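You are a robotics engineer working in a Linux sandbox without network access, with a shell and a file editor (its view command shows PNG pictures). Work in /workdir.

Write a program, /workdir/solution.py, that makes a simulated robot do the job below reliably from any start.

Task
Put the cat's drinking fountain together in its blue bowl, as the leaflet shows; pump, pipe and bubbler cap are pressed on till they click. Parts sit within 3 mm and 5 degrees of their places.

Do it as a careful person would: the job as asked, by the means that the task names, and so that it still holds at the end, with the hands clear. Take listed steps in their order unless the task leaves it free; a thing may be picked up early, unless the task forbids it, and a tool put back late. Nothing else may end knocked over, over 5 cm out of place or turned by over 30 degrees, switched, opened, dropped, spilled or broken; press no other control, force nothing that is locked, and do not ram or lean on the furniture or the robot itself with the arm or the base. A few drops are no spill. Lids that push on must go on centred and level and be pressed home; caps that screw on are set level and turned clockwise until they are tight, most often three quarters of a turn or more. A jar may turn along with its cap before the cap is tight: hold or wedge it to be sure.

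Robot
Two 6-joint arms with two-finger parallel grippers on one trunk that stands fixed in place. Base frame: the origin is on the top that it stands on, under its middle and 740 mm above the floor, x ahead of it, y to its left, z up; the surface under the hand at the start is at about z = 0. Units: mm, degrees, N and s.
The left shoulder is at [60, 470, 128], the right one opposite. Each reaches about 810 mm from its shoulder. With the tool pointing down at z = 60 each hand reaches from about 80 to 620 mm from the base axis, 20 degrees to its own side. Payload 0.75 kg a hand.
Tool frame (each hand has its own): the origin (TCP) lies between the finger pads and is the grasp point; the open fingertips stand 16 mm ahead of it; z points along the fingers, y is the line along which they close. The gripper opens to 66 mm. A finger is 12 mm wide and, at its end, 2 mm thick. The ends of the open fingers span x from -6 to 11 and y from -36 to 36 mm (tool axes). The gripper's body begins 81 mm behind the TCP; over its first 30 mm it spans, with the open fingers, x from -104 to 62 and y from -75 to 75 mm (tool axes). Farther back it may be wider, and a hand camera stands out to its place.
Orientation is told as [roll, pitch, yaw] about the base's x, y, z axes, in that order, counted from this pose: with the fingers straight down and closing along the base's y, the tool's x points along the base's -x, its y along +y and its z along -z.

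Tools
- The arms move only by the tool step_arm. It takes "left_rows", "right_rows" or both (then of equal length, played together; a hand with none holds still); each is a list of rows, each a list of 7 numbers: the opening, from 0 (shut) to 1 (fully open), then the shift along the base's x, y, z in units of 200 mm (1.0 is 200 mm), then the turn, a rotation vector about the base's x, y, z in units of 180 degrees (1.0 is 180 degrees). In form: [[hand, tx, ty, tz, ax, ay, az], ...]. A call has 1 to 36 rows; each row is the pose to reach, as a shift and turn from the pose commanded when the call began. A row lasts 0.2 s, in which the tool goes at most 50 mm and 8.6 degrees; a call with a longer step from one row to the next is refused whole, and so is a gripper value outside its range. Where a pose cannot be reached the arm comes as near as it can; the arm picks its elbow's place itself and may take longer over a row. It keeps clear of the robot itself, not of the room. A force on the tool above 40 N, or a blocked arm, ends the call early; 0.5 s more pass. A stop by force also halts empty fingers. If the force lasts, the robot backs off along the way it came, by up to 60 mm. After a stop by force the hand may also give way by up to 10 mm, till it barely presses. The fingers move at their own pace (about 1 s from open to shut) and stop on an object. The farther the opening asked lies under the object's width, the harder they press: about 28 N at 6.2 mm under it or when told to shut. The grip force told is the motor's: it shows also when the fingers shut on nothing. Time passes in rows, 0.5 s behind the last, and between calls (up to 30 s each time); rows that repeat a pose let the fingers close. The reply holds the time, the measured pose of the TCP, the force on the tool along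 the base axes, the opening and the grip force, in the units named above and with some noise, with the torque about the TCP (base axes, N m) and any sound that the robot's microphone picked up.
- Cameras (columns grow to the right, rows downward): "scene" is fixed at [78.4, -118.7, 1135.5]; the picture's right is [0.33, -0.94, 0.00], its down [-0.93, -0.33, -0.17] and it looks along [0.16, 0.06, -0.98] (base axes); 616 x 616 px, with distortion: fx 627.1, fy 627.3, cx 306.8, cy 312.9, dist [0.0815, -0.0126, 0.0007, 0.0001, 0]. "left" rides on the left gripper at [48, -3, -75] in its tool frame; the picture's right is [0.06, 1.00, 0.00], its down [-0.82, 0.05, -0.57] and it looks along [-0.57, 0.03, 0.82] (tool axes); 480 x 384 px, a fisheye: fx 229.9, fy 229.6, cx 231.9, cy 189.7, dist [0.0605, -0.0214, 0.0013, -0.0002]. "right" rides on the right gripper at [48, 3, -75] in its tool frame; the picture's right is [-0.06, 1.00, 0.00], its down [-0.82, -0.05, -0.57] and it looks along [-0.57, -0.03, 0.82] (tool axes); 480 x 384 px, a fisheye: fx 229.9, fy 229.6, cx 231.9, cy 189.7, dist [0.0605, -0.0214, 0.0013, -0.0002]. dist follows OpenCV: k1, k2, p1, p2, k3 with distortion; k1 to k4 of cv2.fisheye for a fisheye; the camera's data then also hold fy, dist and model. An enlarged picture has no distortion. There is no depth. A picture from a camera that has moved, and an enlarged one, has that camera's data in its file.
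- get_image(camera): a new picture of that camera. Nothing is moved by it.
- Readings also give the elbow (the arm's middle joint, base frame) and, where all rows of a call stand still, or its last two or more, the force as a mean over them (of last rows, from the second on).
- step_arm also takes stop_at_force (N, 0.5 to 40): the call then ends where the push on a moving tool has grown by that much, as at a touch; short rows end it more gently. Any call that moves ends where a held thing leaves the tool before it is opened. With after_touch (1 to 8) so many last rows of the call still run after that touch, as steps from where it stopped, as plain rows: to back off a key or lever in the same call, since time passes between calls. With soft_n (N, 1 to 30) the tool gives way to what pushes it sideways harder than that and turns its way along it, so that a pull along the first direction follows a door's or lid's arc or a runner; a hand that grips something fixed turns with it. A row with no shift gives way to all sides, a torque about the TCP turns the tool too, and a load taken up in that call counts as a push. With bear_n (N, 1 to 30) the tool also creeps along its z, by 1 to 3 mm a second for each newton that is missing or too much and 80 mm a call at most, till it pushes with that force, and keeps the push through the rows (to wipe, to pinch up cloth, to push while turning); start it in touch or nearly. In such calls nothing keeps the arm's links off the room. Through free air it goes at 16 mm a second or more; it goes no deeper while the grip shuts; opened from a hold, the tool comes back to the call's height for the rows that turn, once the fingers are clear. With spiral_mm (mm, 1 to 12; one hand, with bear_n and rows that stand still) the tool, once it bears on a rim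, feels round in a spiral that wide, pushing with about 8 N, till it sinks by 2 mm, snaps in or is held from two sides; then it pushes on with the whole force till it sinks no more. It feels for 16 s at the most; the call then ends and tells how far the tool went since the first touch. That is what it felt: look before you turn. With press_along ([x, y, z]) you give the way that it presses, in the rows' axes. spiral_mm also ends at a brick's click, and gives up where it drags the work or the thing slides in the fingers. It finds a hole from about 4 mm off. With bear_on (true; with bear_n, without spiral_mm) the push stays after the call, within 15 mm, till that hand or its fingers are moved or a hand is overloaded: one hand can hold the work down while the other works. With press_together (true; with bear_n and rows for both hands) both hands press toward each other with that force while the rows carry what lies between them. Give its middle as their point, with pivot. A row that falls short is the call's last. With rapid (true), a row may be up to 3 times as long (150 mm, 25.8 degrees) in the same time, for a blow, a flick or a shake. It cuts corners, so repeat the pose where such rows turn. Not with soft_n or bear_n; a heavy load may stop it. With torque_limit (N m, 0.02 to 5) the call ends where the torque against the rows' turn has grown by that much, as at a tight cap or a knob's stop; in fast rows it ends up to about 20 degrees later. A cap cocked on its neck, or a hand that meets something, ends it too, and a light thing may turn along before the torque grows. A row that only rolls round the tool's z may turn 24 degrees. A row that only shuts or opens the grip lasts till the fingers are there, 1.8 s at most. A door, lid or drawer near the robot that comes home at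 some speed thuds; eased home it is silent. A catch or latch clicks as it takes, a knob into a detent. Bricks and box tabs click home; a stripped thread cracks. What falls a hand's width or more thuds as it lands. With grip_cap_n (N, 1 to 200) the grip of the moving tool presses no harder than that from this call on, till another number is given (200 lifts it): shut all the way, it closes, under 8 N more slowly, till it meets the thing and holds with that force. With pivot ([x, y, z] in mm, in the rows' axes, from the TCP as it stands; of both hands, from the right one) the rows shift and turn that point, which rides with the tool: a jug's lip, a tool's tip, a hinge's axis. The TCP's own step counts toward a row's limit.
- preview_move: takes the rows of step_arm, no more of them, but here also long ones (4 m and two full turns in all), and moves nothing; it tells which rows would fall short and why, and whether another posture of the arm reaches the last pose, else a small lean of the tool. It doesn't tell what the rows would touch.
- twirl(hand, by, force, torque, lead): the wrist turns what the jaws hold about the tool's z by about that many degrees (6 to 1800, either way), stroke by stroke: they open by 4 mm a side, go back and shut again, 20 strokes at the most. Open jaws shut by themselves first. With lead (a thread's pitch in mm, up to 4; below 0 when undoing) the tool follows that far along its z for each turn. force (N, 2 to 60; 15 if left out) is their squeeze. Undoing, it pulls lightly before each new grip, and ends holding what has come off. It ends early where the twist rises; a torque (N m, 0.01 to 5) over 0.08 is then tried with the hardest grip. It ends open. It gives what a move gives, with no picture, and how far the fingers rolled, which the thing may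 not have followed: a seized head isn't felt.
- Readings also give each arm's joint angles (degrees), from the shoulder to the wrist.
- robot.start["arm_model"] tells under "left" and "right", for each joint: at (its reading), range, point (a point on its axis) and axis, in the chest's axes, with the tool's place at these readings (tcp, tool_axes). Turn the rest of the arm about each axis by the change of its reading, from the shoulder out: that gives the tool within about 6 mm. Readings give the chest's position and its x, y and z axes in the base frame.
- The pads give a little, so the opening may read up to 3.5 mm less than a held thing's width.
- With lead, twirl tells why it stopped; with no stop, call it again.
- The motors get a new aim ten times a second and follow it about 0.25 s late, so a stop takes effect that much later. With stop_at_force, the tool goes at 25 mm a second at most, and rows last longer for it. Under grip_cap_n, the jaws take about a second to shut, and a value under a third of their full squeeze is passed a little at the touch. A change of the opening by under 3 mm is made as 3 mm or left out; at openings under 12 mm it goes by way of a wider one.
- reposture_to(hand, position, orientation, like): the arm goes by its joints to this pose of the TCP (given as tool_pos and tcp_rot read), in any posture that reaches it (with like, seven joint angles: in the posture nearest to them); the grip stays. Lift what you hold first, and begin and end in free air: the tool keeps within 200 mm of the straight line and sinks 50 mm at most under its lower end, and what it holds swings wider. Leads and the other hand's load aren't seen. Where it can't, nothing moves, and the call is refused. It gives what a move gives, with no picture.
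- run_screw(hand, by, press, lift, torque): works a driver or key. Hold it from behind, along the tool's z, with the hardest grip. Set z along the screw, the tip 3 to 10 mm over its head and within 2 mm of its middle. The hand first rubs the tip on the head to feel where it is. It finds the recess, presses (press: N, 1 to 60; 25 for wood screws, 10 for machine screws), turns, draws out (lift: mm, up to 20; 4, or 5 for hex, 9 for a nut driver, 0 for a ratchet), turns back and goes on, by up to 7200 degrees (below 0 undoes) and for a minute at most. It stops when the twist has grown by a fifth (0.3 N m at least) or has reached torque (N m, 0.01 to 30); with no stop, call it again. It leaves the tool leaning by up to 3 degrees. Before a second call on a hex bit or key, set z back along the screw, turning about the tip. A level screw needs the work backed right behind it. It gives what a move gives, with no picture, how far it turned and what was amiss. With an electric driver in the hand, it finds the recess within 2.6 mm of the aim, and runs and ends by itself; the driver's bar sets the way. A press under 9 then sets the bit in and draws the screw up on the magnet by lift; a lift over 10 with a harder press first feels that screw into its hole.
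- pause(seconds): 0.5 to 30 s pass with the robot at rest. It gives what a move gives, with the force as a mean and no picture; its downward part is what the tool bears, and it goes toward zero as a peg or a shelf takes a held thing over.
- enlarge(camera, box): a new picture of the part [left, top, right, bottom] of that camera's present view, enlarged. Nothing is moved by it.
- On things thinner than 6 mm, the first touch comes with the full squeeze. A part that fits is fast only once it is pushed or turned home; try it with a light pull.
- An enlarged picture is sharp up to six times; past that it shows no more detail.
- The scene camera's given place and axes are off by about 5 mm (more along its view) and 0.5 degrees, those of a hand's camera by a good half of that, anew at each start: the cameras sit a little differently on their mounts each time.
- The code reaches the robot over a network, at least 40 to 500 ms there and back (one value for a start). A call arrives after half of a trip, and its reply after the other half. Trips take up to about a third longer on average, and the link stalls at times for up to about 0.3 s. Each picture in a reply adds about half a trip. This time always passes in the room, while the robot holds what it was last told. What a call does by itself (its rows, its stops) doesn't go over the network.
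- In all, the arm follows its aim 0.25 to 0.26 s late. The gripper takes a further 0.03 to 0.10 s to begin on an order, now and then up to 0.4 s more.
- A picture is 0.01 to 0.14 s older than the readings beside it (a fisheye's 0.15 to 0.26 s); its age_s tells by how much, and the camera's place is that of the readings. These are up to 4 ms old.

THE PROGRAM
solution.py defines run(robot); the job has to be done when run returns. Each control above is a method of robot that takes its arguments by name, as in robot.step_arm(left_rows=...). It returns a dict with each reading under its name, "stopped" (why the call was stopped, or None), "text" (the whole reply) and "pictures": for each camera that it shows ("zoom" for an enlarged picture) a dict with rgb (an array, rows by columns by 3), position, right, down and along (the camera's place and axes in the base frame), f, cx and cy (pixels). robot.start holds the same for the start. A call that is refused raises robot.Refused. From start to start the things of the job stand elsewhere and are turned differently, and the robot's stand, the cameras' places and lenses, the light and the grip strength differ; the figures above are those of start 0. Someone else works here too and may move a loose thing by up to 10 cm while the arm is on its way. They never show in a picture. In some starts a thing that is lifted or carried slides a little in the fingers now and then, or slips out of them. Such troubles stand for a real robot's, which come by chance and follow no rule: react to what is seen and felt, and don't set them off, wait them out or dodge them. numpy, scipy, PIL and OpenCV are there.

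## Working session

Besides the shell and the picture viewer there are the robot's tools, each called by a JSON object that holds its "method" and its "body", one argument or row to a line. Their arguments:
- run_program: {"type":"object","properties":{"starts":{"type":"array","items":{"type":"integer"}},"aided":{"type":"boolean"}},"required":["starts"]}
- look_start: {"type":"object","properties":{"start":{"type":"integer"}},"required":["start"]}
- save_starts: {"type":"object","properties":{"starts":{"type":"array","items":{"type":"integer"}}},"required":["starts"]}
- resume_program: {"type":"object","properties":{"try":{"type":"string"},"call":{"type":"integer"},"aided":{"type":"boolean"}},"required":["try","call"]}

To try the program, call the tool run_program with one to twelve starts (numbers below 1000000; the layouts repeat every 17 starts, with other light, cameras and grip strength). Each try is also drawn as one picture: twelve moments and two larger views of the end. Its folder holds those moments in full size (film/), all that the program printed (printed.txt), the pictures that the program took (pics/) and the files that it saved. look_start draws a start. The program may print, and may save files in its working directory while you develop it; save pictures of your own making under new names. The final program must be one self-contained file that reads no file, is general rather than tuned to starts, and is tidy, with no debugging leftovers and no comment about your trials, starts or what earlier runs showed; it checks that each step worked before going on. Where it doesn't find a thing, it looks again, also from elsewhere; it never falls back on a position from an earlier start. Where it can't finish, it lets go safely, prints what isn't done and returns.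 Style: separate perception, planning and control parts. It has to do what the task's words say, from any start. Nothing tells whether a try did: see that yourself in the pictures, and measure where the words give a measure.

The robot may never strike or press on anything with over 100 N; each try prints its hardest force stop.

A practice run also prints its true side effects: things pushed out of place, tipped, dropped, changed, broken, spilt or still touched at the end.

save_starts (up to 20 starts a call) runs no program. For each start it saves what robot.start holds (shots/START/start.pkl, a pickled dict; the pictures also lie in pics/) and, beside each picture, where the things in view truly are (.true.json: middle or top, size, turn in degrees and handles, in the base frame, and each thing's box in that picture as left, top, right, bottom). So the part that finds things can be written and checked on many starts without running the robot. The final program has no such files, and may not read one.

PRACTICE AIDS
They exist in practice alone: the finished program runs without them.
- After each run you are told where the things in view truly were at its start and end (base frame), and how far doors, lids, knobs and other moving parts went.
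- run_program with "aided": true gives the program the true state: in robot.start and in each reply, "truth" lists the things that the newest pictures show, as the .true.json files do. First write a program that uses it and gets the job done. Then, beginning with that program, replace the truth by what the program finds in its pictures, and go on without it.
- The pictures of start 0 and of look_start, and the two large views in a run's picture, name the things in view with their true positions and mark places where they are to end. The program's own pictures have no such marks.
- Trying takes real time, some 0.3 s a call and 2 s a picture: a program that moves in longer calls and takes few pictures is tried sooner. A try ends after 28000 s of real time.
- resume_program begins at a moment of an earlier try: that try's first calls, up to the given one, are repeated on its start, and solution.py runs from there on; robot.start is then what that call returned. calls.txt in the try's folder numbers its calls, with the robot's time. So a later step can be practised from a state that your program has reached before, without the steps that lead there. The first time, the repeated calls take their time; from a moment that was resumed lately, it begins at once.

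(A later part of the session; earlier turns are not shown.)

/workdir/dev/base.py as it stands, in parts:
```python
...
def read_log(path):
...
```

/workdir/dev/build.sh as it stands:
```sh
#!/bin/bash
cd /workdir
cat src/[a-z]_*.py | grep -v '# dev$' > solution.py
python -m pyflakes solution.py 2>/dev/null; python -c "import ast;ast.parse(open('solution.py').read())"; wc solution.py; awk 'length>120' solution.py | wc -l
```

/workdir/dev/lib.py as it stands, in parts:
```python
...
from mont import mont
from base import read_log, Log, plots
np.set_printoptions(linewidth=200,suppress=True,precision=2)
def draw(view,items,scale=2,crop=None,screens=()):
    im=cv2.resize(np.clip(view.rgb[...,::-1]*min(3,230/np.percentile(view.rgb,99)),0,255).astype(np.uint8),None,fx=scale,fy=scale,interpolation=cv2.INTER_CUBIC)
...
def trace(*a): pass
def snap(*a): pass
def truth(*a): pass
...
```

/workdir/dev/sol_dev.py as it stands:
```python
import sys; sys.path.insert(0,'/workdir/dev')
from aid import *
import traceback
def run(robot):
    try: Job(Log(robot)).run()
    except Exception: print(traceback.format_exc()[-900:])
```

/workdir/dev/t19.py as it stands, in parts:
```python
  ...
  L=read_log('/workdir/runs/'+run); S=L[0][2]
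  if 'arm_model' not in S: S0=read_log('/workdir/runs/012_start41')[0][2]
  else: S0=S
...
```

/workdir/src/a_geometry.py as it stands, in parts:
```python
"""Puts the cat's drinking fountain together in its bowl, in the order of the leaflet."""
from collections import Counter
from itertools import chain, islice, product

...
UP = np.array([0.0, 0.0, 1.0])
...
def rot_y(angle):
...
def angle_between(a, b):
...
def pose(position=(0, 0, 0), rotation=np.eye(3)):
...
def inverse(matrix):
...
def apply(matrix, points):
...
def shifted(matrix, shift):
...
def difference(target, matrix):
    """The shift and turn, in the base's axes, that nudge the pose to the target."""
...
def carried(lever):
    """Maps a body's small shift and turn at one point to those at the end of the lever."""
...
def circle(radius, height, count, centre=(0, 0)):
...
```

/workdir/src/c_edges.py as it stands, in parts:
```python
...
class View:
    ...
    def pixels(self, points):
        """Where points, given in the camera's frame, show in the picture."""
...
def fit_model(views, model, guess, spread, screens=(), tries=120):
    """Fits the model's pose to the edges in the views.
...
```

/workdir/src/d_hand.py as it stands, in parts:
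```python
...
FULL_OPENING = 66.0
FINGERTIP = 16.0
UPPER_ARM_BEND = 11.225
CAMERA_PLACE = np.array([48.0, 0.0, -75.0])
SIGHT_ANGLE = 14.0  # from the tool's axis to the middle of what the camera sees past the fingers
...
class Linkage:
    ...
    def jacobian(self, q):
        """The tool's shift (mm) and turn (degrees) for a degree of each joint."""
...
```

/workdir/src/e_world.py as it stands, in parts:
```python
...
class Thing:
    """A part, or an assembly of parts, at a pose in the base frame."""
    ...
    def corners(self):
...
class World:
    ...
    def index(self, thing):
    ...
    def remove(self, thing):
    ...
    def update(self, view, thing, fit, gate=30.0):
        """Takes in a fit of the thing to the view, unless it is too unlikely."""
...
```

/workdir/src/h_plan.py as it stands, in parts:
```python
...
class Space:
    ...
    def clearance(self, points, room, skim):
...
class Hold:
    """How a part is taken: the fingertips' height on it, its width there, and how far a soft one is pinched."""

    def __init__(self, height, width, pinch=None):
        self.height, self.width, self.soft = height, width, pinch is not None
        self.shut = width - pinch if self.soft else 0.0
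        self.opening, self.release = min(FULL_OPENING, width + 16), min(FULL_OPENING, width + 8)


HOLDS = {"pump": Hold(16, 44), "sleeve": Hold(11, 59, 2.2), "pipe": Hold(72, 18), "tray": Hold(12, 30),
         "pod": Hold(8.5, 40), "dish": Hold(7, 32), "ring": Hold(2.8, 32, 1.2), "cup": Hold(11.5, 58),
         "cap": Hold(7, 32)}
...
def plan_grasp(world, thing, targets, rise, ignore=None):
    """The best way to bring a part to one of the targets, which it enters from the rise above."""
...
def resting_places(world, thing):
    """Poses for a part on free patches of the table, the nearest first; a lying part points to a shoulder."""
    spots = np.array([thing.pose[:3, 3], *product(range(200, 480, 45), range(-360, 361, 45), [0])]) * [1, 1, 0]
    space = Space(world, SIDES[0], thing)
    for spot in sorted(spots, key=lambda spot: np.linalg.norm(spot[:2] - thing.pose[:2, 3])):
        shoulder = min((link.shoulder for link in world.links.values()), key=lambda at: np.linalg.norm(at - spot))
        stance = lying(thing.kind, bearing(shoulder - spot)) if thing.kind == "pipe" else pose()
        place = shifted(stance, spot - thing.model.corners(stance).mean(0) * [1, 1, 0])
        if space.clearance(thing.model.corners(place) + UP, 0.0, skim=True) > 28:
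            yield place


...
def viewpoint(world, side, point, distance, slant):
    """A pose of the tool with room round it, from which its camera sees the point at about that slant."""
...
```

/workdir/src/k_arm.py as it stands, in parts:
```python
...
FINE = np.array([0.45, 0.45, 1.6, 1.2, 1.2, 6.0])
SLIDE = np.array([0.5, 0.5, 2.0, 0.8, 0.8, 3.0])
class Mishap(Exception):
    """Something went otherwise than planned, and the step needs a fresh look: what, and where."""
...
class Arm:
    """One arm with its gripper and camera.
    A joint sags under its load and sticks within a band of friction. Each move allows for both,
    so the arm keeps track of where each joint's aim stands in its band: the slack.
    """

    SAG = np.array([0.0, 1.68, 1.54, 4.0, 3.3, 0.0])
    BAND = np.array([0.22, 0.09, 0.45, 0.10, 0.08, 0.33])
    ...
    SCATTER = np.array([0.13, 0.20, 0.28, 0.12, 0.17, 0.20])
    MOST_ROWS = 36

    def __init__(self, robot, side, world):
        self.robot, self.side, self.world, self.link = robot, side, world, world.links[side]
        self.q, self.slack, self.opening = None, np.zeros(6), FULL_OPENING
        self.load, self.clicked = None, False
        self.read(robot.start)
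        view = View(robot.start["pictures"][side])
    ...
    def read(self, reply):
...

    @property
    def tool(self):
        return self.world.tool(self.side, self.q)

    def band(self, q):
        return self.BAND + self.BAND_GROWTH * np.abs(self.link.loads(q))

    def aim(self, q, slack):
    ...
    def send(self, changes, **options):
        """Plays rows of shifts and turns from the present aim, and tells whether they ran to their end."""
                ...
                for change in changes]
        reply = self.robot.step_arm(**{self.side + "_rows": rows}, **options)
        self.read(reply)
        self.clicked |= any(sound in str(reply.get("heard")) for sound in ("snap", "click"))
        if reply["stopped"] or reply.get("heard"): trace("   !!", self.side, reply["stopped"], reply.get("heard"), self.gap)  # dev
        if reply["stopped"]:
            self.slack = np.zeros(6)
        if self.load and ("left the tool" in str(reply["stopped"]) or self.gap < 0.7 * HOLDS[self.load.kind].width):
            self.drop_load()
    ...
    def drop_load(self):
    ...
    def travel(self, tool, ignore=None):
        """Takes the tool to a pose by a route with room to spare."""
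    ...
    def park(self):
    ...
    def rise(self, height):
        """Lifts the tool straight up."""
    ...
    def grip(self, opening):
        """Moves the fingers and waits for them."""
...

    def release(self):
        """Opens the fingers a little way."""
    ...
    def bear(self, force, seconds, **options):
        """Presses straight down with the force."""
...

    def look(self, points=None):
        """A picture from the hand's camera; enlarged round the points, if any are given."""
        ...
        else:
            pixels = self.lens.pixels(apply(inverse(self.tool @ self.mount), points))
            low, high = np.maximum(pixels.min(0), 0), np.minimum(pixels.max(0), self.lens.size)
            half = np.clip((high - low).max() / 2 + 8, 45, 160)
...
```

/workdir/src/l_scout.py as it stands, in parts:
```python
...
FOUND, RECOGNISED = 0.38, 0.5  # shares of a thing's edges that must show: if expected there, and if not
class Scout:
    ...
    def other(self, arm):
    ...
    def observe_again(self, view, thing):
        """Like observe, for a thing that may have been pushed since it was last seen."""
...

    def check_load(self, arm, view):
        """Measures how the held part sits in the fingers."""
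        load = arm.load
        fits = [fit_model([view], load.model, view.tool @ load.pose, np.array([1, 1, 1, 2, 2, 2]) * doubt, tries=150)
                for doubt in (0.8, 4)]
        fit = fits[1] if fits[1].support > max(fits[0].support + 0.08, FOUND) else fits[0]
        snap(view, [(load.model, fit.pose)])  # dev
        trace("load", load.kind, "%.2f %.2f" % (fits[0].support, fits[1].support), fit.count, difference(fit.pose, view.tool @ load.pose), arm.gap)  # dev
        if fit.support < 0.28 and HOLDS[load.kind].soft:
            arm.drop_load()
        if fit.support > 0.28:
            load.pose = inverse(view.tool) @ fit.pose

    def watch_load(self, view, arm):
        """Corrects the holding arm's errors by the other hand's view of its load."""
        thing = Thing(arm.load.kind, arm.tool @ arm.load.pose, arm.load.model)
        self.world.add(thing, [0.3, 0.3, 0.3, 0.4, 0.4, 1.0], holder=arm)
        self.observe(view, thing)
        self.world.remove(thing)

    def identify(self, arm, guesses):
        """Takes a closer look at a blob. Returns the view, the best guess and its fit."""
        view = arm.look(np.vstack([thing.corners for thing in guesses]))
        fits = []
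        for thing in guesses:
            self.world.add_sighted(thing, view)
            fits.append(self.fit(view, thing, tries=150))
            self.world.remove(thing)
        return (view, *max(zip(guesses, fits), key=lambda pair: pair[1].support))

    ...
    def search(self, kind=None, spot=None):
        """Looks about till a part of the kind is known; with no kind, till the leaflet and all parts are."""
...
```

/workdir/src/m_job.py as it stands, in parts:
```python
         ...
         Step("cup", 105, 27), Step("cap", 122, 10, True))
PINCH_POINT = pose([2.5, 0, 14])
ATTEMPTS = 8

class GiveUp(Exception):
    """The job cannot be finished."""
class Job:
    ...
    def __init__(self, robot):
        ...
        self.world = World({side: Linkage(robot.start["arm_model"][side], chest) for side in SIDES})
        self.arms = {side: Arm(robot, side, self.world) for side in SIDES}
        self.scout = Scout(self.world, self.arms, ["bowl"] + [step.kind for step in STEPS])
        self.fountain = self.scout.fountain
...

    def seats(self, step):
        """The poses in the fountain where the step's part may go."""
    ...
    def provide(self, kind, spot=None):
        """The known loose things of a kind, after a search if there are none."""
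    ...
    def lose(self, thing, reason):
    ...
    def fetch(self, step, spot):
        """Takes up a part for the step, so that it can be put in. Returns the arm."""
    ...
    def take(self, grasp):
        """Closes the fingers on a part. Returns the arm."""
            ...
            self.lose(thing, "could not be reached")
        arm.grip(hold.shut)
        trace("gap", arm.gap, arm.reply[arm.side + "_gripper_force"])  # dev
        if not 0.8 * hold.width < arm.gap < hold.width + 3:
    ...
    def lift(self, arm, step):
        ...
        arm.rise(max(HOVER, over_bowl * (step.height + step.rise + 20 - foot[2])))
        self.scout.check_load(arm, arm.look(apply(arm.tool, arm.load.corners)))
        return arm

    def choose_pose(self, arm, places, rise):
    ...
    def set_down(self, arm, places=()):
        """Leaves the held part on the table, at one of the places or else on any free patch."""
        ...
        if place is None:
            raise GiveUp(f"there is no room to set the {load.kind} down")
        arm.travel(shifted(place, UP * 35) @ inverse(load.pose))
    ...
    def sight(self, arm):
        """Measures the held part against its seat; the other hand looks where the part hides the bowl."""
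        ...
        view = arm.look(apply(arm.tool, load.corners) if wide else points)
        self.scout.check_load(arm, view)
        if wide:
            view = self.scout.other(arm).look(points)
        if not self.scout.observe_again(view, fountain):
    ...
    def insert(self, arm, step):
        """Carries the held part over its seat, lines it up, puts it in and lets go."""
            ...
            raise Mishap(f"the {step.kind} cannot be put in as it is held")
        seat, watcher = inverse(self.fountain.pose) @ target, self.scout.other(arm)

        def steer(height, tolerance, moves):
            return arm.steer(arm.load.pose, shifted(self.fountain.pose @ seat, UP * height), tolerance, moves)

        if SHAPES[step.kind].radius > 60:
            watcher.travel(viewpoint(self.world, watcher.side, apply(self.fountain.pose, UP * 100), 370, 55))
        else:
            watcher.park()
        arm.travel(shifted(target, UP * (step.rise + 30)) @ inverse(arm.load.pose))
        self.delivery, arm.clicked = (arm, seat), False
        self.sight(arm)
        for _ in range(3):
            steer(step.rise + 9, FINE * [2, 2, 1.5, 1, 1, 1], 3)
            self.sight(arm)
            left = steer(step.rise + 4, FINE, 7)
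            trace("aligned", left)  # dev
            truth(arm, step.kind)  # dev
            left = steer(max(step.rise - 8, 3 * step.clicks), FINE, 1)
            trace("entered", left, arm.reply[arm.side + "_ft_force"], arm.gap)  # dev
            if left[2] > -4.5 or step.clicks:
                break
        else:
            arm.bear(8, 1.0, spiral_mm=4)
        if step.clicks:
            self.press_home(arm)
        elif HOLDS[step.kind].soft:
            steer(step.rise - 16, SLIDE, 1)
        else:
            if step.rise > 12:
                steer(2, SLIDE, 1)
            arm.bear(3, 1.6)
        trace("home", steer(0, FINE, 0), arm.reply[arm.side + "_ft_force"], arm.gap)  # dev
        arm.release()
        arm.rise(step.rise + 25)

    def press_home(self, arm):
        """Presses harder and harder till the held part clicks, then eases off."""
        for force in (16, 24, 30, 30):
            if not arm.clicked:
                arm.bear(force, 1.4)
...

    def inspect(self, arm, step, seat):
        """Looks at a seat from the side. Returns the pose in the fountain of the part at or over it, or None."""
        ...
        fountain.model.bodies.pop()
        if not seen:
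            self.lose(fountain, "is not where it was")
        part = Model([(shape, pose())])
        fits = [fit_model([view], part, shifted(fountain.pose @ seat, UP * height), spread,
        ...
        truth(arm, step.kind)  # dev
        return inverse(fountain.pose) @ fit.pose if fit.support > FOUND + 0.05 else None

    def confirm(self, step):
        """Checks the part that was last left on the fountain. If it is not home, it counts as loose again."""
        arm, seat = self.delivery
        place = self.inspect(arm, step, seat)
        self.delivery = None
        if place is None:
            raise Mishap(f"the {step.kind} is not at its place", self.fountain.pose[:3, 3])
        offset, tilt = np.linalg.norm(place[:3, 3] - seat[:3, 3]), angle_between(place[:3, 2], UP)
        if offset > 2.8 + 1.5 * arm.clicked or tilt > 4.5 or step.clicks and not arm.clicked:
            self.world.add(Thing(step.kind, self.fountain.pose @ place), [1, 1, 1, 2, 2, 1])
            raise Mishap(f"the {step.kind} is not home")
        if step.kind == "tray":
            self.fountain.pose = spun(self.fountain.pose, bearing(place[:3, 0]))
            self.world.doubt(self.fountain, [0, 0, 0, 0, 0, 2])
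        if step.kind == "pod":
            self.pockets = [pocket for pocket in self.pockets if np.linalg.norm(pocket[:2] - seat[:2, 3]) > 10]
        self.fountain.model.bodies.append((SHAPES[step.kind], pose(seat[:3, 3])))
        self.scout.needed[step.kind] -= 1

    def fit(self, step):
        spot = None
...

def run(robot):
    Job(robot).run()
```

View /workdir/tmp/a.png

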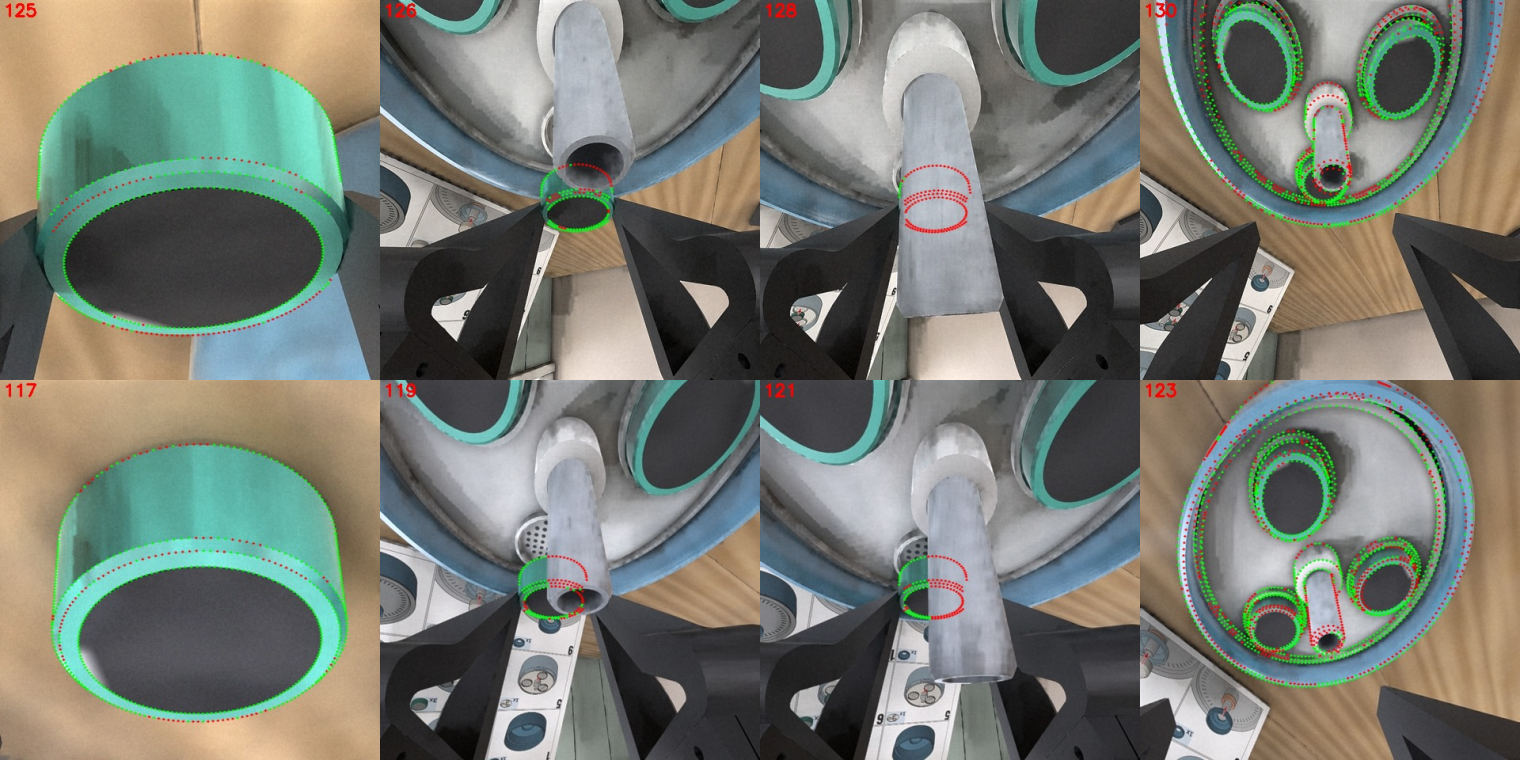

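```bash
cd /workdir; grep -h '!!' runs/0*/trace.txt | sed -e 's/[0-9.]*$//; s/left\|right//g; s/row [0-9]*/row/' | sort | uniq -c | sort -rn | cut -c1-220; cd dev; python - <<'EOF'
from lib import *
L=read_log('/workdir/runs/012_start41')
print({e[0]:[k for k in e[2].keys() if not k.startswith(('left','right'))] for e in L})
print(repr(L[387][2]['heard']), [l for l in L[387][2]['text'].split('\n') if 'heard' in l])
for i in range(383,391): print(i,L[i][0],L[i][2].get('right_ft_force'),L[i][2].get('right_wrist_torque'),L[i][2].get('right_tool_pos'),L[i][2].get('right_tcp_rot'))
EOF
```

```text
     27    !!  None snap 
      8    !!  stopped in row ( hand): the held thing  the tool; the commanded pose is now the measured one None 
      1    !!  stopped in row ( hand): the force on the tool passed its limit at 44 N (the readings are from after the stop); the commanded pose is now the measured one None 
      1    !!  stopped in row ( hand): it sank and bears again, or is held from two sides; the commanded pose is now the measured one None 
      1    !!  None snap, pop 
{'start': ['stopped', 'text', 'time_s', 'chest position', 'chest axes', 'truth', 'pictures', 'arm_model'], 'step_arm': ['stopped', 'text', 'time_s', 'chest position', 'chest axes', 'truth', 'pictures'], 'get_image': ['stopped', 'text', 'taken', 'truth', 'pictures'], 'enlarge': ['stopped', 'text', '1.70 times; it has an f, cx and cy of its own', 'truth', 'pictures']}
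'snap, pop' ['heard: snap, pop']
383 step_arm [2.0, 8.6, 0.8] [-0.07, 0.06, 0.05] [303.0, 83.8, 162.4] [-6.9, -28.7, 65.3]
384 step_arm [-3.1, -2.6, 0.7] [0.04, -0.02, 0.03] [302.2, 82.8, 158.2] [-6.6, -28.1, 64.6]
385 step_arm [0.4, 0.2, -0.9] [0.04, 0.04, 0.01] [303.1, 84.3, 159.0] [-7.0, -28.6, 65.5]
386 step_arm [-1.3, -4.0, 3.4] [-0.02, -0.07, 0.05] [303.5, 84.7, 154.2] [-7.0, -28.2, 65.1]
387 step_arm [-0.3, -0.1, 14.7] [-0.16, -0.01, 0.03] [304.8, 88.2, 148.0] [-7.1, -30.0, 65.4]
388 step_arm [-1.2, -3.9, 5.0] [0.1, -0.01, -0.03] [304.1, 86.1, 148.2] [-6.8, -28.9, 64.8]
389 step_arm [0.0, 0.0, 1.8] [0.06, -0.06, 0.0] [303.6, 85.4, 141.9] [-6.9, -28.1, 64.8]
390 step_arm [1.3, -0.2, -2.2] [0.07, -0.04, -0.05] [303.3, 84.0, 178.2] [-6.8, -28.0, 64.4]
```

```bash
cd /workdir; cp -r src tmp/src_012; python - <<'EOF'
import re
def sub(f,a,b,n=1):
    s=open('src/'+f).read(); assert s.count(a)>=1,(f,a); open('src/'+f,'w').write(s.replace(a,b) if n==0 else s.replace(a,b,n))
# plan
sub('h_plan.py','''        if space.clearance(thing.model.corners(place) + UP, 0.0, skim=True) > 28:
''','''        corners = thing.model.corners(place) + UP
        if space.clearance(corners, np.zeros(len(corners)), skim=True) > 28:
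''')
sub('h_plan.py','''    """How a part is taken: the fingertips' height on it, its width there, and how far a soft one is pinched."""

    def __init__(self, height, width, pinch=None):
        self.height, self.width, self.soft = height, width, pinch is not None
        self.shut = width - pinch if self.soft else 0.0
''','''    """How a part is taken: the fingertips' height on it and its width there.

    A soft part is only pinched a little, to keep it round, and is pushed down with the fingers at the tamp opening.
    """

    def __init__(self, height, width, pinch=None, tamp=None):
        self.height, self.width, self.pinch, self.tamp, self.soft = height, width, pinch, tamp, pinch is not None
''')
sub('h_plan.py','''HOLDS = {"pump": Hold(16, 44), "sleeve": Hold(11, 59, 2.2), "pipe": Hold(72, 18), "tray": Hold(12, 30),
         "pod": Hold(8.5, 40), "dish": Hold(7, 32), "ring": Hold(2.8, 32, 1.2), "cup": Hold(11.5, 58),''','''HOLDS = {"pump": Hold(16, 44), "sleeve": Hold(11, 59, 2.2, 50), "pipe": Hold(72, 18), "tray": Hold(12, 30),
         "pod": Hold(8.5, 40), "dish": Hold(7, 32), "ring": Hold(2.8, 32, 1.4, 23), "cup": Hold(11.5, 58),''')
sub('d_hand.py','''FINGERTIP = 16.0
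''','''FINGERTIP = 16.0
PINCH_POINT = pose([2.5, 0, 14])
''')
# arm
sub('k_arm.py','''    MOST_ROWS = 36

    def __init__(self, robot, side, world):
        self.robot, self.side, self.world, self.link = robot, side, world, world.links[side]
        self.q, self.slack, self.opening = None, np.zeros(6), FULL_OPENING
        self.load, self.clicked = None, False
''','''    SOFTNESS = np.array([0.33, 0.33, 0.32, 0.8, 0.7, 0.8])  # degrees for a newton metre
    MOST_ROWS = 36

    def __init__(self, robot, side, world, sounds):
        self.robot, self.side, self.world, self.sounds = robot, side, world, sounds
        self.link, self.load = world.links[side], None
        self.q, self.slack, self.opening = None, np.zeros(6), FULL_OPENING
''')
sub('k_arm.py','''        reply = self.robot.step_arm(**{self.side + "_rows": rows}, **options)
        self.read(reply)
        self.clicked |= any(sound in str(reply.get("heard")) for sound in ("snap", "click"))
''','''        try:
            reply = self.robot.step_arm(**{self.side + "_rows": rows}, **options)
        except self.robot.Refused as refusal:
            raise Mishap(f"a move was refused ({refusal})") from refusal
        self.read(reply)
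        self.sounds.update(re.findall(r"[a-z]+", str(reply.get("heard") or "")))
''')
sub('a_geometry.py','''from collections import Counter
''','''import re
from collections import Counter
''')
sub('k_arm.py','''    def release(self):''','''    def pinch(self, hold):
        """Closes on a soft part just far enough to feel it; a short last step makes the opening exact."""
        for share in (1.0, 1.4, 1.8):
            self.grip(hold.width - share * hold.pinch + 4.6)
            self.grip(hold.width - share * hold.pinch)
            trace("pinch", self.opening, self.gap, self.reply[self.side + "_gripper_force"])  # dev
            if self.reply[self.side + "_gripper_force"] >= 1.0:
                break

    def release(self):''')
sub('k_arm.py','''    def look(self, points=None):''','''    def push(self, force):
        """Presses the held part down along its axis and no other way: each joint's aim leads as far as it gives."""
        slopes = carried(self.tool[:3, :3] @ self.load.pose[:3, 3]) @ self.link.jacobian(self.q)
        torques = -force * np.degrees(slopes[2]) / 1000
        slack = self.SOFTNESS * torques + self.band(self.q) * np.tanh(torques / 0.5)
        aims = [self.aim(self.q, self.slack + (slack - self.slack) * share) for share in (0, 0.3, 0.6, 0.9, 1, 1, 1)]
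        before = self.q
        if self.send([difference(aim, aims[0]) for aim in aims[1:]]):
            self.slack = slack + before - self.q

    def look(self, points=None):''')
# scout
s=open('src/l_scout.py').read()
a=s.index('    def check_load'); b=s.index('    def watch_load')
s=s[:a]+'''    def check_load(self, arm, view):
        """Measures how the held part sits in the fingers. Tells whether that could be made out."""
        load, soft = arm.load, HOLDS[arm.load.kind].soft
        screens = [(thing.model, thing.pose) for thing in self.world.things if thing is self.fountain]

        def fit_at(pivot, shift, turn):
            place = PINCH_POINT @ pose(rotation=rot_y(pivot)) @ inverse(PINCH_POINT) @ load.pose
            rows = np.kron(np.eye(2), place[:3, :3].T) @ carried(place[:3, 3] - PINCH_POINT[:3, 3])
            rows = rows * [shift, 0.3 + shift / 2, shift, 0.8 + turn / 2, turn, 0.8 + turn / 2]
            return fit_model([view], load.model, view.tool @ place, rows @ rows.T, screens, tries=150)

        fit, wider = fit_at(0, 0.8, 1.6), [fit_at(0, 4, 6)]
        if fit.count < 60:
            return True
        if max(fit.support, wider[0].support) < RECOGNISED and not soft:
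            wider += [fit_at(pivot, 3, 4) for pivot in range(-40, 41, 8)]
        best = max(wider, key=lambda option: option.support * (option.count > fit.count / 2))
        if best.support > max(fit.support + 0.08, FOUND):
            fit = best
        snap(view, [(load.model, fit.pose)], screens)  # dev
        trace("load", load.kind, "%.2f %.2f" % (fit.support, best.support), len(wider), fit.count, difference(fit.pose, view.tool @ load.pose), arm.gap)  # dev
        if soft and fit.support < 0.18:
            arm.drop_load()
        if not soft and fit.support < FOUND:
            return False
        load.pose = inverse(view.tool) @ fit.pose
        return True

'''+s[b:]
open('src/l_scout.py','w').write(s)
EOF
python - <<'EOF'
s=open('/workdir/src/m_job.py').read()
def sub(a,b):
    global s
    assert s.count(a)==1,(s.count(a),a); s=s.replace(a,b)
sub('PINCH_POINT = pose([2.5, 0, 14])\n','')
sub('''        self.arms = {side: Arm(robot, side, self.world) for side in SIDES}
''','''        self.sounds = Counter()
        self.arms = {side: Arm(robot, side, self.world, self.sounds) for side in SIDES}
''')
sub('''    def seats(self, step):''','''    @property
    def clicked(self):
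        """Whether, since the last part clicked home, more joints have been heard to take than to come apart."""
        return self.sounds["snap"] + self.sounds["click"] > self.sounds["pop"]

    def seats(self, step):''')
sub('''        arm.grip(hold.shut)
''','''        if hold.soft:
            arm.pinch(hold)
        else:
            arm.grip(0)
''')
sub('''        self.scout.check_load(arm, arm.look(apply(arm.tool, arm.load.corners)))
        return arm
''','''        self.check_hold(arm, arm.look(circle(12, 0, 4)[:, None] + apply(arm.tool, arm.load.corners)))
        return arm

    def check_hold(self, arm, view):
        """Measures the held part in the fingers; sets it down for a new grip if it can't be made out."""
        if not self.scout.check_load(arm, view):
            self.set_down(arm)
            raise Mishap("the part could not be made out in the fingers")
''')
sub('''        load = arm.load
        options =''','''        load, self.delivery = arm.load, None
        options =''')
sub('''raise GiveUp(f"there is no room to set''','''raise Mishap(f"there is no room to set''')
sub('''        self.scout.check_load(arm, view)
        if wide:
''','''        axis = load.pose[:3, 2]
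        self.check_hold(arm, view)
        if angle_between(axis, load.pose[:3, 2]) > 7:
            raise Mishap(f"the {load.kind} has turned in the fingers")
        if wide:
''')
a=s.index('        seat, watcher = inverse'); b=s.index('    def inspect')
s=s[:a]+'''        seat, watcher = inverse(self.fountain.pose) @ target, self.scout.other(arm)
        if SHAPES[step.kind].radius > 60:
            watcher.travel(viewpoint(self.world, watcher.side, apply(self.fountain.pose, UP * 100), 370, 55))
        else:
            watcher.park()
        arm.travel(shifted(target, UP * (step.rise + 30)) @ inverse(arm.load.pose))
        self.delivery = arm, seat
        self.enter(arm, step)
        if step.clicks:
            self.press_home(arm)
        elif HOLDS[step.kind].soft:
            self.tamp(arm, step)
        else:
            if step.rise > 12:
                self.steer(arm.load.pose, 2, SLIDE)
            arm.bear(3, 1.6)
        if arm.load: trace("home", self.steer(arm.load.pose, 0, FINE, 0), arm.reply[arm.side + "_ft_force"], arm.gap)  # dev
        arm.release()
        arm.rise(step.rise + 25)

    def steer(self, frame, height, tolerance, moves=1):
        """Brings a frame on the delivering tool to a height over the seat. Returns what is left of the way."""
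        arm, seat = self.delivery
        return arm.steer(frame, shifted(self.fountain.pose @ seat, UP * height), tolerance, moves)

    def enter(self, arm, step):
        """Lines the held part up over its seat and starts it on its way in."""
        load, depth = arm.load, max(step.rise - 8, 3 * step.clicks)
        self.sight(arm)
        for _ in range(3):
            self.steer(load.pose, step.rise + 9, FINE * [2, 2, 1.5, 1, 1, 1], 3)
            self.sight(arm)
            left = self.steer(load.pose, step.rise + 4, FINE, 7)  # dev
            trace("aligned", left)  # dev
            truth(arm, step.kind)  # dev
            self.steer(load.pose, step.rise + 4, FINE, 7)  # final
            left = self.steer(load.pose, depth, FINE)
            trace("entered", left, arm.reply[arm.side + "_ft_force"], arm.gap)  # dev
            if left[2] > -4.5:
                return
        arm.bear(8, 1.0, spiral_mm=4)
        if self.steer(load.pose, depth, FINE, moves=0)[2] < -4.5:
            arm.rise(30)
            self.set_down(arm)
            raise Mishap(f"the {step.kind} did not find its way in")

    def press_home(self, arm):
        """Presses harder and harder till the held part clicks, then eases off."""
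        for force in (7, 14, 20, 25, 30, 33):
            if not self.clicked:
                arm.push(force)
                trace("pushed", force, dict(self.sounds), arm.reply[arm.side + "_ft_force"], arm.reply[arm.side + "_wrist_torque"], self.steer(arm.load.pose, 0, FINE, 0))  # dev
        arm.push(0)

    def tamp(self, arm, step):
        """Lets a soft part go once it is on its way, and follows it down with the fingertips."""
        hold, frame = HOLDS[step.kind], arm.load.pose
        top = SHAPES[step.kind].height - hold.height
        self.steer(frame, step.rise - 16, SLIDE)
        arm.release()
        self.steer(frame, step.rise + top + 2, FINE * [2, 2, 1.5, 1, 1, 1], 2)
        arm.grip(hold.tamp)
        left = self.steer(frame, top + 1, SLIDE)  # dev
        trace("tamped", left, arm.gap, arm.reply[arm.side + "_ft_force"])  # dev
        self.steer(frame, top + 1, SLIDE)  # final

    def press_again(self, step, place):
        """Takes hold of a part that sits in its place without having clicked, and presses it."""
        thing = Thing(step.kind, self.fountain.pose @ place)
        self.world.add(thing, [1, 1, 1, 2, 2, 1])
        grasp = plan_grasp(self.world, thing, [thing.pose], step.rise)
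        if grasp is None:
            return self.world.remove(thing)
        arm = self.take(grasp)
        self.delivery = arm, inverse(self.fountain.pose) @ arm.tool @ arm.load.pose  # dev
        self.delivery = arm, self.seats(step)[0]  # final
        self.press_home(arm)
        self.delivery = arm, self.seats(step)[0]  # dev
        arm.release()
        arm.rise(step.rise + 25)

'''+s[b:]
sub('''        if not seen:
            self.lose(fountain, "is not where it was")
        part =''','''        part =''')
sub('''        return inverse(fountain.pose) @ fit.pose if fit.support > FOUND + 0.05 else None
''','''        if fit.support > FOUND + 0.05:
            return inverse(fountain.pose) @ fit.pose
        if not seen and not self.scout.observe_again(view, fountain):
            self.lose(fountain, "is not where it was")
        return None
''')
a=s.index('    def confirm'); b=s.index('        if step.kind == "tray":')
s=s[:a]+'''    def confirm(self, step):
        """Checks the part that was last left on the fountain. If it is not home, it counts as loose again."""
        for presses_left in (2, 1, 0):
            arm, seat = self.delivery
            place = self.inspect(arm, step, seat)
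            seated = (place is not None and angle_between(place[:3, 2], UP) < 4.5
                      and np.linalg.norm(place[:3, 3] - seat[:3, 3]) < (5.0 if step.clicks else 2.8))
            if not (seated and step.clicks and presses_left) or self.clicked:
                break
            self.press_again(step, place)
        self.delivery = None
        if place is None:
            raise Mishap(f"the {step.kind} is not at its place", self.fountain.pose[:3, 3])
        if not seated or step.clicks and not self.sounds["snap"] + self.sounds["click"]:
            self.world.add(Thing(step.kind, self.fountain.pose @ place), [1, 1, 1, 2, 2, 1])
            raise Mishap(f"the {step.kind} is not home")
        if step.clicks:
            self.sounds.clear()
'''+s[b:]
a=s.index('    def fit(self, step)'); b=s.index('def run(robot)')
s=s[:a]+'''    # ---- The whole job ----

    def fit(self, spot):
        """Does the next step, from wherever it has got to."""
        step = self.steps[0]
        self.provide("bowl", spot)
        holder = next((arm for arm in self.arms.values() if arm.load), None)
        if holder or not self.delivery:
            self.insert(holder or self.fetch(step, spot), step)
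        self.confirm(step)
        self.steps.pop(0)

    def survey(self, spot):
        self.stand_clear(spot)
        self.scout.search()

    def stand_clear(self, spot):
        """Leaves anything that is held on the table, and takes both hands away."""
        for arm in self.arms.values():
            if arm.load:
                self.set_down(arm)
            arm.park()

    def recover(self):
        """Gets the hands clear after a mishap."""
        for arm in self.arms.values():
            if not arm.load:
                arm.release()
            if arm.tool[2, 3] < 200:
                arm.rise(min(70, 205 - arm.tool[2, 3]))

    def persist(self, action):
        """Repeats an action till it passes without a mishap, telling it where the last one happened."""
        what = spot = None
        for _ in range(ATTEMPTS):
            try:
                if what:
                    print(f"Looking again: {what}.")
                    self.recover()
                return action(spot)
            except Mishap as mishap:
                trace("MISHAP", mishap.args)  # dev
                what, spot = mishap.args
        raise GiveUp(what)

    def run(self):
        try:
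            self.persist(self.survey)
            while self.steps:
                self.persist(self.fit)
            print("The fountain is put together.")
        except GiveUp as reason:
            print(f"Stopping: {reason}. Not done: {', '.join(step.kind for step in self.steps)}.")
        try:
            self.persist(self.stand_clear)
        except GiveUp as reason:
            print(f"The hands could not be taken clear: {reason}.")


'''+s[b:]
open('/workdir/src/m_job.py','w').write(s)
EOF
sed -i 's|exec(compile(open(_f).read(),_f,.exec.))|exec(compile("\\n".join("" if l.endswith("# final") else l for l in open(_f).read().split("\\n")),_f,"exec"))|' dev/lib.py; head -3 dev/lib.py
sed -i "s|grep -v '# dev\$'|grep -v '# dev\$' \| sed 's/  # final\$//'|" dev/build.sh; cat dev/build.sh
python - <<'EOF'
s=open('/workdir/src/k_arm.py').read()
s=s.replace('''            pixels = self.lens.pixels(apply(inverse(self.tool @ self.mount), points))
''','''            pixels = self.lens.pixels(apply(inverse(self.tool @ self.mount), points.reshape(-1, 3)))
''')
open('/workdir/src/k_arm.py','w').write(s)
EOF
cat dev/replay.py | head -40
```

```text
import glob as _g
for _f in sorted(_g.glob('/workdir/src/[a-z]_*.py')): exec(compile("\n".join("" if l.endswith("# final") else l for l in open(_f).read().split("\n")),_f,"exec"))
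import pickle, json, sys
#!/bin/bash
cd /workdir
cat src/[a-z]_*.py | grep -v '# dev$' | sed 's/  # final$//' > solution.py
python -m pyflakes solution.py 2>/dev/null; python -c "import ast;ast.parse(open('solution.py').read())"; wc solution.py; awk 'length>120' solution.py | wc -l
import os,sys; sys.path.insert(0,'/workdir/dev'); os.chdir('/workdir/tmp/rp')
from aid import *
import aid,copy
class Replay:
    def __init__(s,run): s.L=read_log('/workdir/runs/'+run); s.start=s.L[0][2]; s.i=0
    def __getattr__(s,n):
        def call(**k):
            s.i+=1; m,kk,r=s.L[s.i]; assert m==n,(s.i,m,n); return r
        return call
if __name__=='__main__':
    V=[]
    def keep(view,items,screens=()): V.append((copy.copy(view),list(items[0][0].bodies),items[0][1],[(Model(m.bodies),p) for m,p in screens]))
    lib.snap=keep
    job=Job(Replay(sys.argv[1])); aided_survey(job)
    for step in STEPS: job.fit(step)
    names={id(v):k for k,v in SHAPES.items()}
    out=[]
    for v,b,p,sc in V:
        v.rgb=v.rgb.astype(np.uint8); out.append((v.__dict__,[(names[id(s)],q) for s,q in b],p,[([(names[id(s)],q) for s,q in m.bodies],pp) for m,pp in sc]))
    pickle.dump(out,open('/workdir/dev/views009.pkl','wb')); print(len(out))
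```

```bash
cd /workdir; python - <<'EOF'
s=open('/workdir/src/k_arm.py').read().replace('points.reshape(-1, 3)','points'); open('/workdir/src/k_arm.py','w').write(s)
s=open('/workdir/src/m_job.py').read().replace('circle(12, 0, 4)[:, None] + ',''); open('/workdir/src/m_job.py','w').write(s)
EOF
for k in pump pipe cap; do echo -n "$k: "; for r in runs/01[12]_*; do awk -v k=$k '/=====/{p=($2==k)} p' $r/trace.txt | grep -E '^entered' | sed -e 's/\[ */[/' | awk '{printf "%s ",$4}'; done; echo; done; cp dev/sol_dev.py solution.py; cd dev; python -c "from lib import *"; cat sum.py
```

```text
pump: -1.3 -1.8 -2. 1.1 -0.1 -1.2 -0.7 -3.9 -1.2 -3.2 0.6 -0.9 
pipe: -0.1 -0.8 0.4 1.5 -0.5 -0.9 3.1 -1.3 -6.6 -1.8 -0.6 
cap: -1.5 0.8 -0.7 -4.8 -4.8 -4.6 
import sys,glob,re
for d in sorted(glob.glob(f'/workdir/runs/{sys.argv[1]}*')):
    out=[]
    for l in open(d+'/trace.txt'):
        l=re.sub(r'\s+',' ',l).replace('[ ','[').replace('. ',' ').strip()
        if l.startswith('====='): a=l.split(); out.append('\n  %s %s%s'%(a[1],a[2][0],a[3]))
        for k in sys.argv[2:] or ['aligned','entered','MISHAP','!!','inspect']:
            m=re.search(k+r'(.*)',l)
            if m and not (k=='!!' and 'snap' in l):
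                t=m.group(1)
                if k in('aligned','entered','home','at 0'): t=' '.join(re.search(r'\[(.*?)\]',t).group(1).split()[:3])
                if k=='inspect': s=re.findall(r'\[(.*?)\]',t); t=s[0].replace("'",'').replace('0.','.').replace(',','')+' z'+s[1].split()[2]
                out.append('|'+k[:3]+' '+t[:60])
    print(d.split('/')[-1],' '.join(out))
```

{"method": "run_program", "body": {
  "starts": [35,36,40,41],
  "aided": true
}}

```text
start 35: the program ran to its end; ended at 129 s after 90 calls; force stops 0; side effects: none; picture: runs/014_start35/film.png
truly, at the start (base frame, mm): fountain bowl middle [300.0, 40.0, 40.0], turned -93.0 degrees; foam sleeve middle [320.0, 181.0, 13.0], turned -88.0 degrees; filter tray middle [235.0, 433.0, 12.0], turned 2.0 degrees; filter pod middle [141.0, -203.0, 9.0], turned 109.0 degrees; filter pod middle [151.0, -1.0, 9.0], turned 177.0 degrees; filter pod middle [452.0, -130.0, 9.0], turned 114.0 degrees; drinking dish middle [332.0, -289.0, 10.0], turned -93.0 degrees; seal ring middle [444.0, 87.0, 5.0], turned 54.0 degrees; spill cup middle [482.0, -378.0, 10.0], turned 9.0 degrees; water pump middle [219.0, 257.0, 24.0], turned -1.0 degrees; riser pipe middle [322.0, -79.0, 11.0], turned 175.0 degrees; bubbler cap middle [463.0, -257.0, 12.0], turned 73.0 degrees; leaflet middle [617.0, 4.0, 133.0], turned -97.0 degrees
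truly, at the end (base frame, mm): fountain bowl middle [300.0, 40.0, 40.0], turned -93.0 degrees; foam sleeve middle [300.0, 40.0, 27.0], turned -74.0 degrees; filter tray middle [235.0, 433.0, 12.0], turned 2.0 degrees; filter pod middle [141.0, -203.0, 9.0], turned 109.0 degrees; filter pod middle [151.0, -1.0, 9.0], turned 177.0 degrees; filter pod middle [452.0, -130.0, 9.0], turned 114.0 degrees; drinking dish middle [332.0, -289.0, 10.0], turned -93.0 degrees; seal ring middle [444.0, 87.0, 5.0], turned 54.0 degrees; spill cup middle [482.0, -378.0, 10.0], turned 9.0 degrees; water pump middle [300.0, 40.0, 32.0], turned -1.0 degrees; riser pipe middle [322.0, -79.0, 11.0], turned 175.0 degrees; bubbler cap middle [463.0, -257.0, 12.0], turned 73.0 degrees
Stopping: the pipe cannot be taken up as it lies. Not done: pipe, tray, pod, pod, pod, dish, ring, cup, cap.

start 36: the program ran to its end; ended at 462 s after 364 calls; force stops 0; side effects: none; picture: runs/014_start36/film.png
truly, at the start (base frame, mm): fountain bowl middle [369.0, 63.0, 40.0], turned -90.0 degrees; foam sleeve middle [99.0, -3.0, 13.0], turned 35.0 degrees; filter tray middle [350.0, 409.0, 12.0], turned 14.0 degrees; filter pod middle [158.0, -190.0, 9.0], turned 89.0 degrees; filter pod middle [235.0, 72.0, 9.0], turned 49.0 degrees; filter pod middle [459.0, -72.0, 9.0], turned 154.0 degrees; drinking dish middle [290.0, -381.0, 10.0], turned 159.0 degrees; seal ring middle [363.0, -72.0, 5.0], turned -180.0 degrees; spill cup middle [322.0, -175.0, 10.0], turned -167.0 degrees; water pump middle [193.0, -124.0, 24.0], turned -71.0 degrees; riser pipe middle [522.0, 288.0, 11.0], turned 48.0 degrees; bubbler cap middle [471.0, -360.0, 12.0], turned 138.0 degrees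; leaflet middle [623.0, -2.0, 133.0], turned -87.0 degrees
truly, at the end (base frame, mm): fountain bowl middle [369.0, 63.0, 40.0], turned -90.0 degrees; filter tray middle [369.0, 64.0, 62.0], turned -27.0 degrees; filter pod middle [344.0, 102.0, 62.0], turned 7.0 degrees; filter pod middle [416.0, 67.0, 62.0], turned 108.0 degrees; drinking dish middle [369.0, 63.0, 85.0], turned 101.0 degrees; seal ring middle [368.0, 63.0, 100.0], turned 175.0 degrees; spill cup middle [369.0, 63.0, 115.0], turned 167.0 degrees; riser pipe middle [369.0, 63.0, 87.0], turned -151.0 degrees; bubbler cap middle [369.0, 63.0, 134.0], turned -128.0 degrees
The fountain is put together.

start 40: the program ran to its end; ended at 619 s after 438 calls; force stops 0; side effects: none; picture: runs/014_start40/film.png
truly, at the start (base frame, mm): fountain bowl middle [344.0, 57.0, 40.0], turned -79.0 degrees; foam sleeve middle [284.0, 214.0, 13.0], turned -7.0 degrees; filter tray middle [233.0, 459.0, 12.0], turned -32.0 degrees; filter pod middle [182.0, 5.0, 9.0], turned 145.0 degrees; filter pod middle [149.0, -120.0, 9.0], turned 163.0 degrees; filter pod middle [397.0, -99.0, 9.0], turned -67.0 degrees; drinking dish middle [257.0, -345.0, 10.0], turned 138.0 degrees; seal ring middle [490.0, 354.0, 5.0], turned 27.0 degrees; spill cup middle [495.0, -263.0, 10.0], turned 30.0 degrees; water pump middle [95.0, 134.0, 24.0], turned -60.0 degrees; riser pipe middle [406.0, 368.0, 11.0], turned -110.0 degrees; bubbler cap middle [586.0, -241.0, 12.0], turned -73.0 degrees; leaflet middle [622.0, 20.0, 133.0], turned -88.0 degrees
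truly, at the end (base frame, mm): fountain bowl middle [344.0, 57.0, 40.0], turned -79.0 degrees; foam sleeve middle [344.0, 56.0, 27.0], turned -22.0 degrees; filter tray middle [345.0, 57.0, 62.0], turned 168.0 degrees; filter pod middle [355.0, 103.0, 62.0], turned 147.0 degrees; filter pod middle [380.0, 27.0, 62.0], turned -19.0 degrees; drinking dish middle [344.0, 56.0, 85.0], turned 127.0 degrees; seal ring middle [344.0, 57.0, 100.0], turned -14.0 degrees; spill cup middle [344.0, 58.0, 115.0], turned 41.0 degrees; water pump middle [344.0, 57.0, 32.0], turned -27.0 degrees; riser pipe middle [344.0, 57.0, 87.0], turned -147.0 degrees; bubbler cap middle [344.0, 57.0, 134.0], turned -118.0 degrees
Looking again: the pump is not where it was.
Looking again: the pump is not where it was.
Looking again: the pump is not where it was.
Looking again: the pump is not where it was.
Looking again: the pump is not home.
Looking again: the pod cannot be put in as it is held.
The fountain is put together.

start 41: the program ran to its end; ended at 504 s after 386 calls; force stops 0; side effects: none; picture: runs/014_start41/film.png
truly, at the start (base frame, mm): fountain bowl middle [305.0, 80.0, 40.0], turned -90.0 degrees; foam sleeve middle [147.0, 22.0, 13.0], turned -97.0 degrees; filter tray middle [347.0, 346.0, 12.0], turned -73.0 degrees; filter pod middle [380.0, -52.0, 9.0], turned -129.0 degrees; filter pod middle [183.0, -110.0, 9.0], turned 112.0 degrees; filter pod middle [485.0, -156.0, 9.0], turned 60.0 degrees; drinking dish middle [199.0, -285.0, 10.0], turned 29.0 degrees; seal ring middle [68.0, 269.0, 5.0], turned -150.0 degrees; spill cup middle [415.0, -294.0, 10.0], turned -27.0 degrees; water pump middle [580.0, 401.0, 24.0], turned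 -16.0 degrees; riser pipe middle [440.0, 99.0, 11.0], turned 93.0 degrees; bubbler cap middle [614.0, -168.0, 12.0], turned 116.0 degrees; leaflet middle [613.0, 112.0, 133.0], turned -84.0 degrees
truly, at the end (base frame, mm): fountain bowl middle [305.0, 80.0, 40.0], turned -90.0 degrees; filter tray middle [305.0, 81.0, 62.0], turned -105.0 degrees; filter pod middle [339.0, 115.0, 62.0], turned -159.0 degrees; filter pod middle [260.0, 94.0, 62.0], turned 67.0 degrees; drinking dish middle [306.0, 81.0, 85.0], turned 87.0 degrees; seal ring middle [305.0, 80.0, 100.0], turned -125.0 degrees; spill cup middle [306.0, 81.0, 115.0], turned -28.0 degrees; water pump middle [305.0, 80.0, 32.0], turned -152.0 degrees; riser pipe middle [305.0, 80.0, 87.0], turned 27.0 degrees; bubbler cap middle [305.0, 80.0, 134.0], turned 146.0 degrees
The fountain is put together.
```

```bash
cd /workdir; for r in 014_start36 014_start40 014_start41; do echo $r; grep -E 'pushed|pinch|tamped|=====.*(pump|pipe|cap|ring|sleeve)' runs/$r/trace.txt | sed -e 's/\[ */[/g; s/  */ /g; s/\. / /g; s/\.\]/]/g' | cut -c1-150; done
```

```text
014_start36
===== pump right 12 3.3 31.5
pushed 7 {} [-1.9, -3.0, 11.1] [0.18, -0.17, 0.01] [0.6 1.2 -2.2 1.8 -0.4 0.1]
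pushed 14 {'snap': 1} [4.3, 6.8, 21.8] [0.05, -0.03, 0.01] [0.5 1.3 -1.1 1.8 -0.4 0.1]
===== sleeve left -6 0.4 68.5
pinch 56.8 55.4 1.5
tamped [0.1 -1.2 0.9 -0.4 -0.3 0.4] 49.9 [-2.0, 2.8, 2.8]
===== pipe left -63 1.7 117.2
pushed 7 {} [0.3, -1.0, 9.1] [-0.08, -0.08, -0.01] [0.3 -0.3 -2 -1.4 -1.2 -1 ]
pushed 14 {'snap': 1} [-0.8, -1.7, 20.0] [0.01, -0.03, 0.05] [0.1 -0.8 -0.9 -1.6 -0.9 -0.8]
===== ring right 24 3.7 358.4
pinch 30.6 30.9 0.1
pinch 30.04 30.4 1.1
tamped [-1 -2 -1.6 -0.4 0.1 -2.3] 22.9 [1.0, 0.6, 2.9]
===== cap right 30 3.9 425.3
pushed 7 {'snap': 1} [-0.2, 0.8, 12.1] [0.19, -0.26, 0.05] [0.8 0.9 -0.7 0.4 -0.3 -1.3]
014_start40
===== pump left 0 0.0 47.5
pushed 7 {} [-1.1, 1.2, 12.1] [-0.11, -0.13, -0.06] [-1 2.2 -5.4 -0.2 -0.5 0 ]
pushed 14 {} [0.2, 0.0, 22.2] [0.11, 0.04, -0.06] [-0 0.5 -3.1 -0.8 -0.9 0 ]
pushed 20 {} [2.7, -4.8, 34.7] [0.34, 0.0, -0.03] [0 0.4 -2.9 -0.8 -0.9 -0.1]
pushed 25 {} [-2.6, 3.4, 34.1] [0.11, -0.14, -0.04] [0 0.3 -2.8 -0.8 -0.9 -0.1]
pushed 30 {} [0.6, -1.1, 38.7] [0.22, -0.07, -0.01] [0.2 -0.1 -1 -1 -1 -0.1]
pushed 33 {} [-0.8, 1.5, 38.5] [0.05, -0.16, 0.0] [0.9 -1.1 5 -1.6 -1.4 0 ]
===== pump left 0 0.0 93.7
===== pump left 0 0.0 102.5
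===== pump left 0 0.0 111.5
===== pump left 0 0.0 120.2
===== pump left 0 0.0 134.1
pushed 7 {} [2.2, -1.7, 15.6] [0.16, 0.01, -0.03] [0.5 -0.3 -2 -0.1 -1.4 -0.1]
pushed 14 {'snap': 1} [2.7, -3.3, 27.1] [0.27, -0.13, -0.07] [0.7 -0.6 -1.1 -0.3 -1.4 -0 ]
===== sleeve left 0 0.0 162.4
pinch 56.8 50.0 8.5
tamped [0.4 1.4 2.2 -0.6 -0.5 0.4] 49.7 [-0.5, 3.5, 1.5]
===== pipe left -63 1.0 200.5
pushed 7 {} [1.2, -4.0, 8.5] [-0.08, -0.09, 0.04] [0.3 -0.6 -2 0.1 -0.9 -3.4]
pushed 14 {'snap': 1} [-1.5, -1.6, 19.1] [-0.14, -0.1, 0.04] [0.2 -0.6 -0.7 -0.4 -0.5 -3 ]
===== ring left 6 0.6 476.6
pinch 30.6 29.0 2.4
tamped [0.7 -0.3 -4.3 0.3 -0.4 0.7] 22.7 [3.5, -4.5, 0.2]
===== cap right -24 3.9 560.6
pushed 7 {'snap': 1} [-0.4, 0.6, 15.5] [0.02, -0.05, -0.02] [-0.1 0.6 -0.4 0.7 0 3.4]
014_start41
===== pump left -6 0.3 35.3
pushed 7 {} [1.8, -3.2, 11.8] [0.04, 0.01, 0.05] [0.5 -0.4 -1.7 -2.9 -1.1 0.9]
pushed 14 {'snap': 1} [0.6, 1.2, 22.0] [-0.04, 0.05, 0.09] [0.7 -0.7 -0.3 -3.1 -1.2 0.9]
===== sleeve left 0 0.0 83.8
pinch 56.8 55.3 1.0
tamped [-0 -0.9 0.7 -0 -0.1 -0.1] 50.0 [1.2, -0.1, 1.6]
===== pipe left -55 1.2 120.7
pushed 7 {} [2.7, -2.3, 9.2] [-0.02, -0.06, -0.02] [0.3 -0.3 -2.1 1.4 -1.1 1.7]
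pushed 14 {'snap': 1} [3.1, -2.6, 20.1] [0.09, 0.06, -0.11] [1 0.9 -0.9 1.5 -1.8 1.3]
===== ring left 0 0.6 353.5
pinch 30.6 29.6 2.7
tamped [0.4 -1.3 -0.1 0.3 0.8 -0.1] 22.8 [2.6, -3.7, 2.0]
===== cap right 30 3.6 444.0
pushed 7 {'snap': 1} [-1.8, -4.2, 13.7] [0.01, -0.09, -0.08] [0.5 0.7 -0.9 1 -0.8 -0.1]
```

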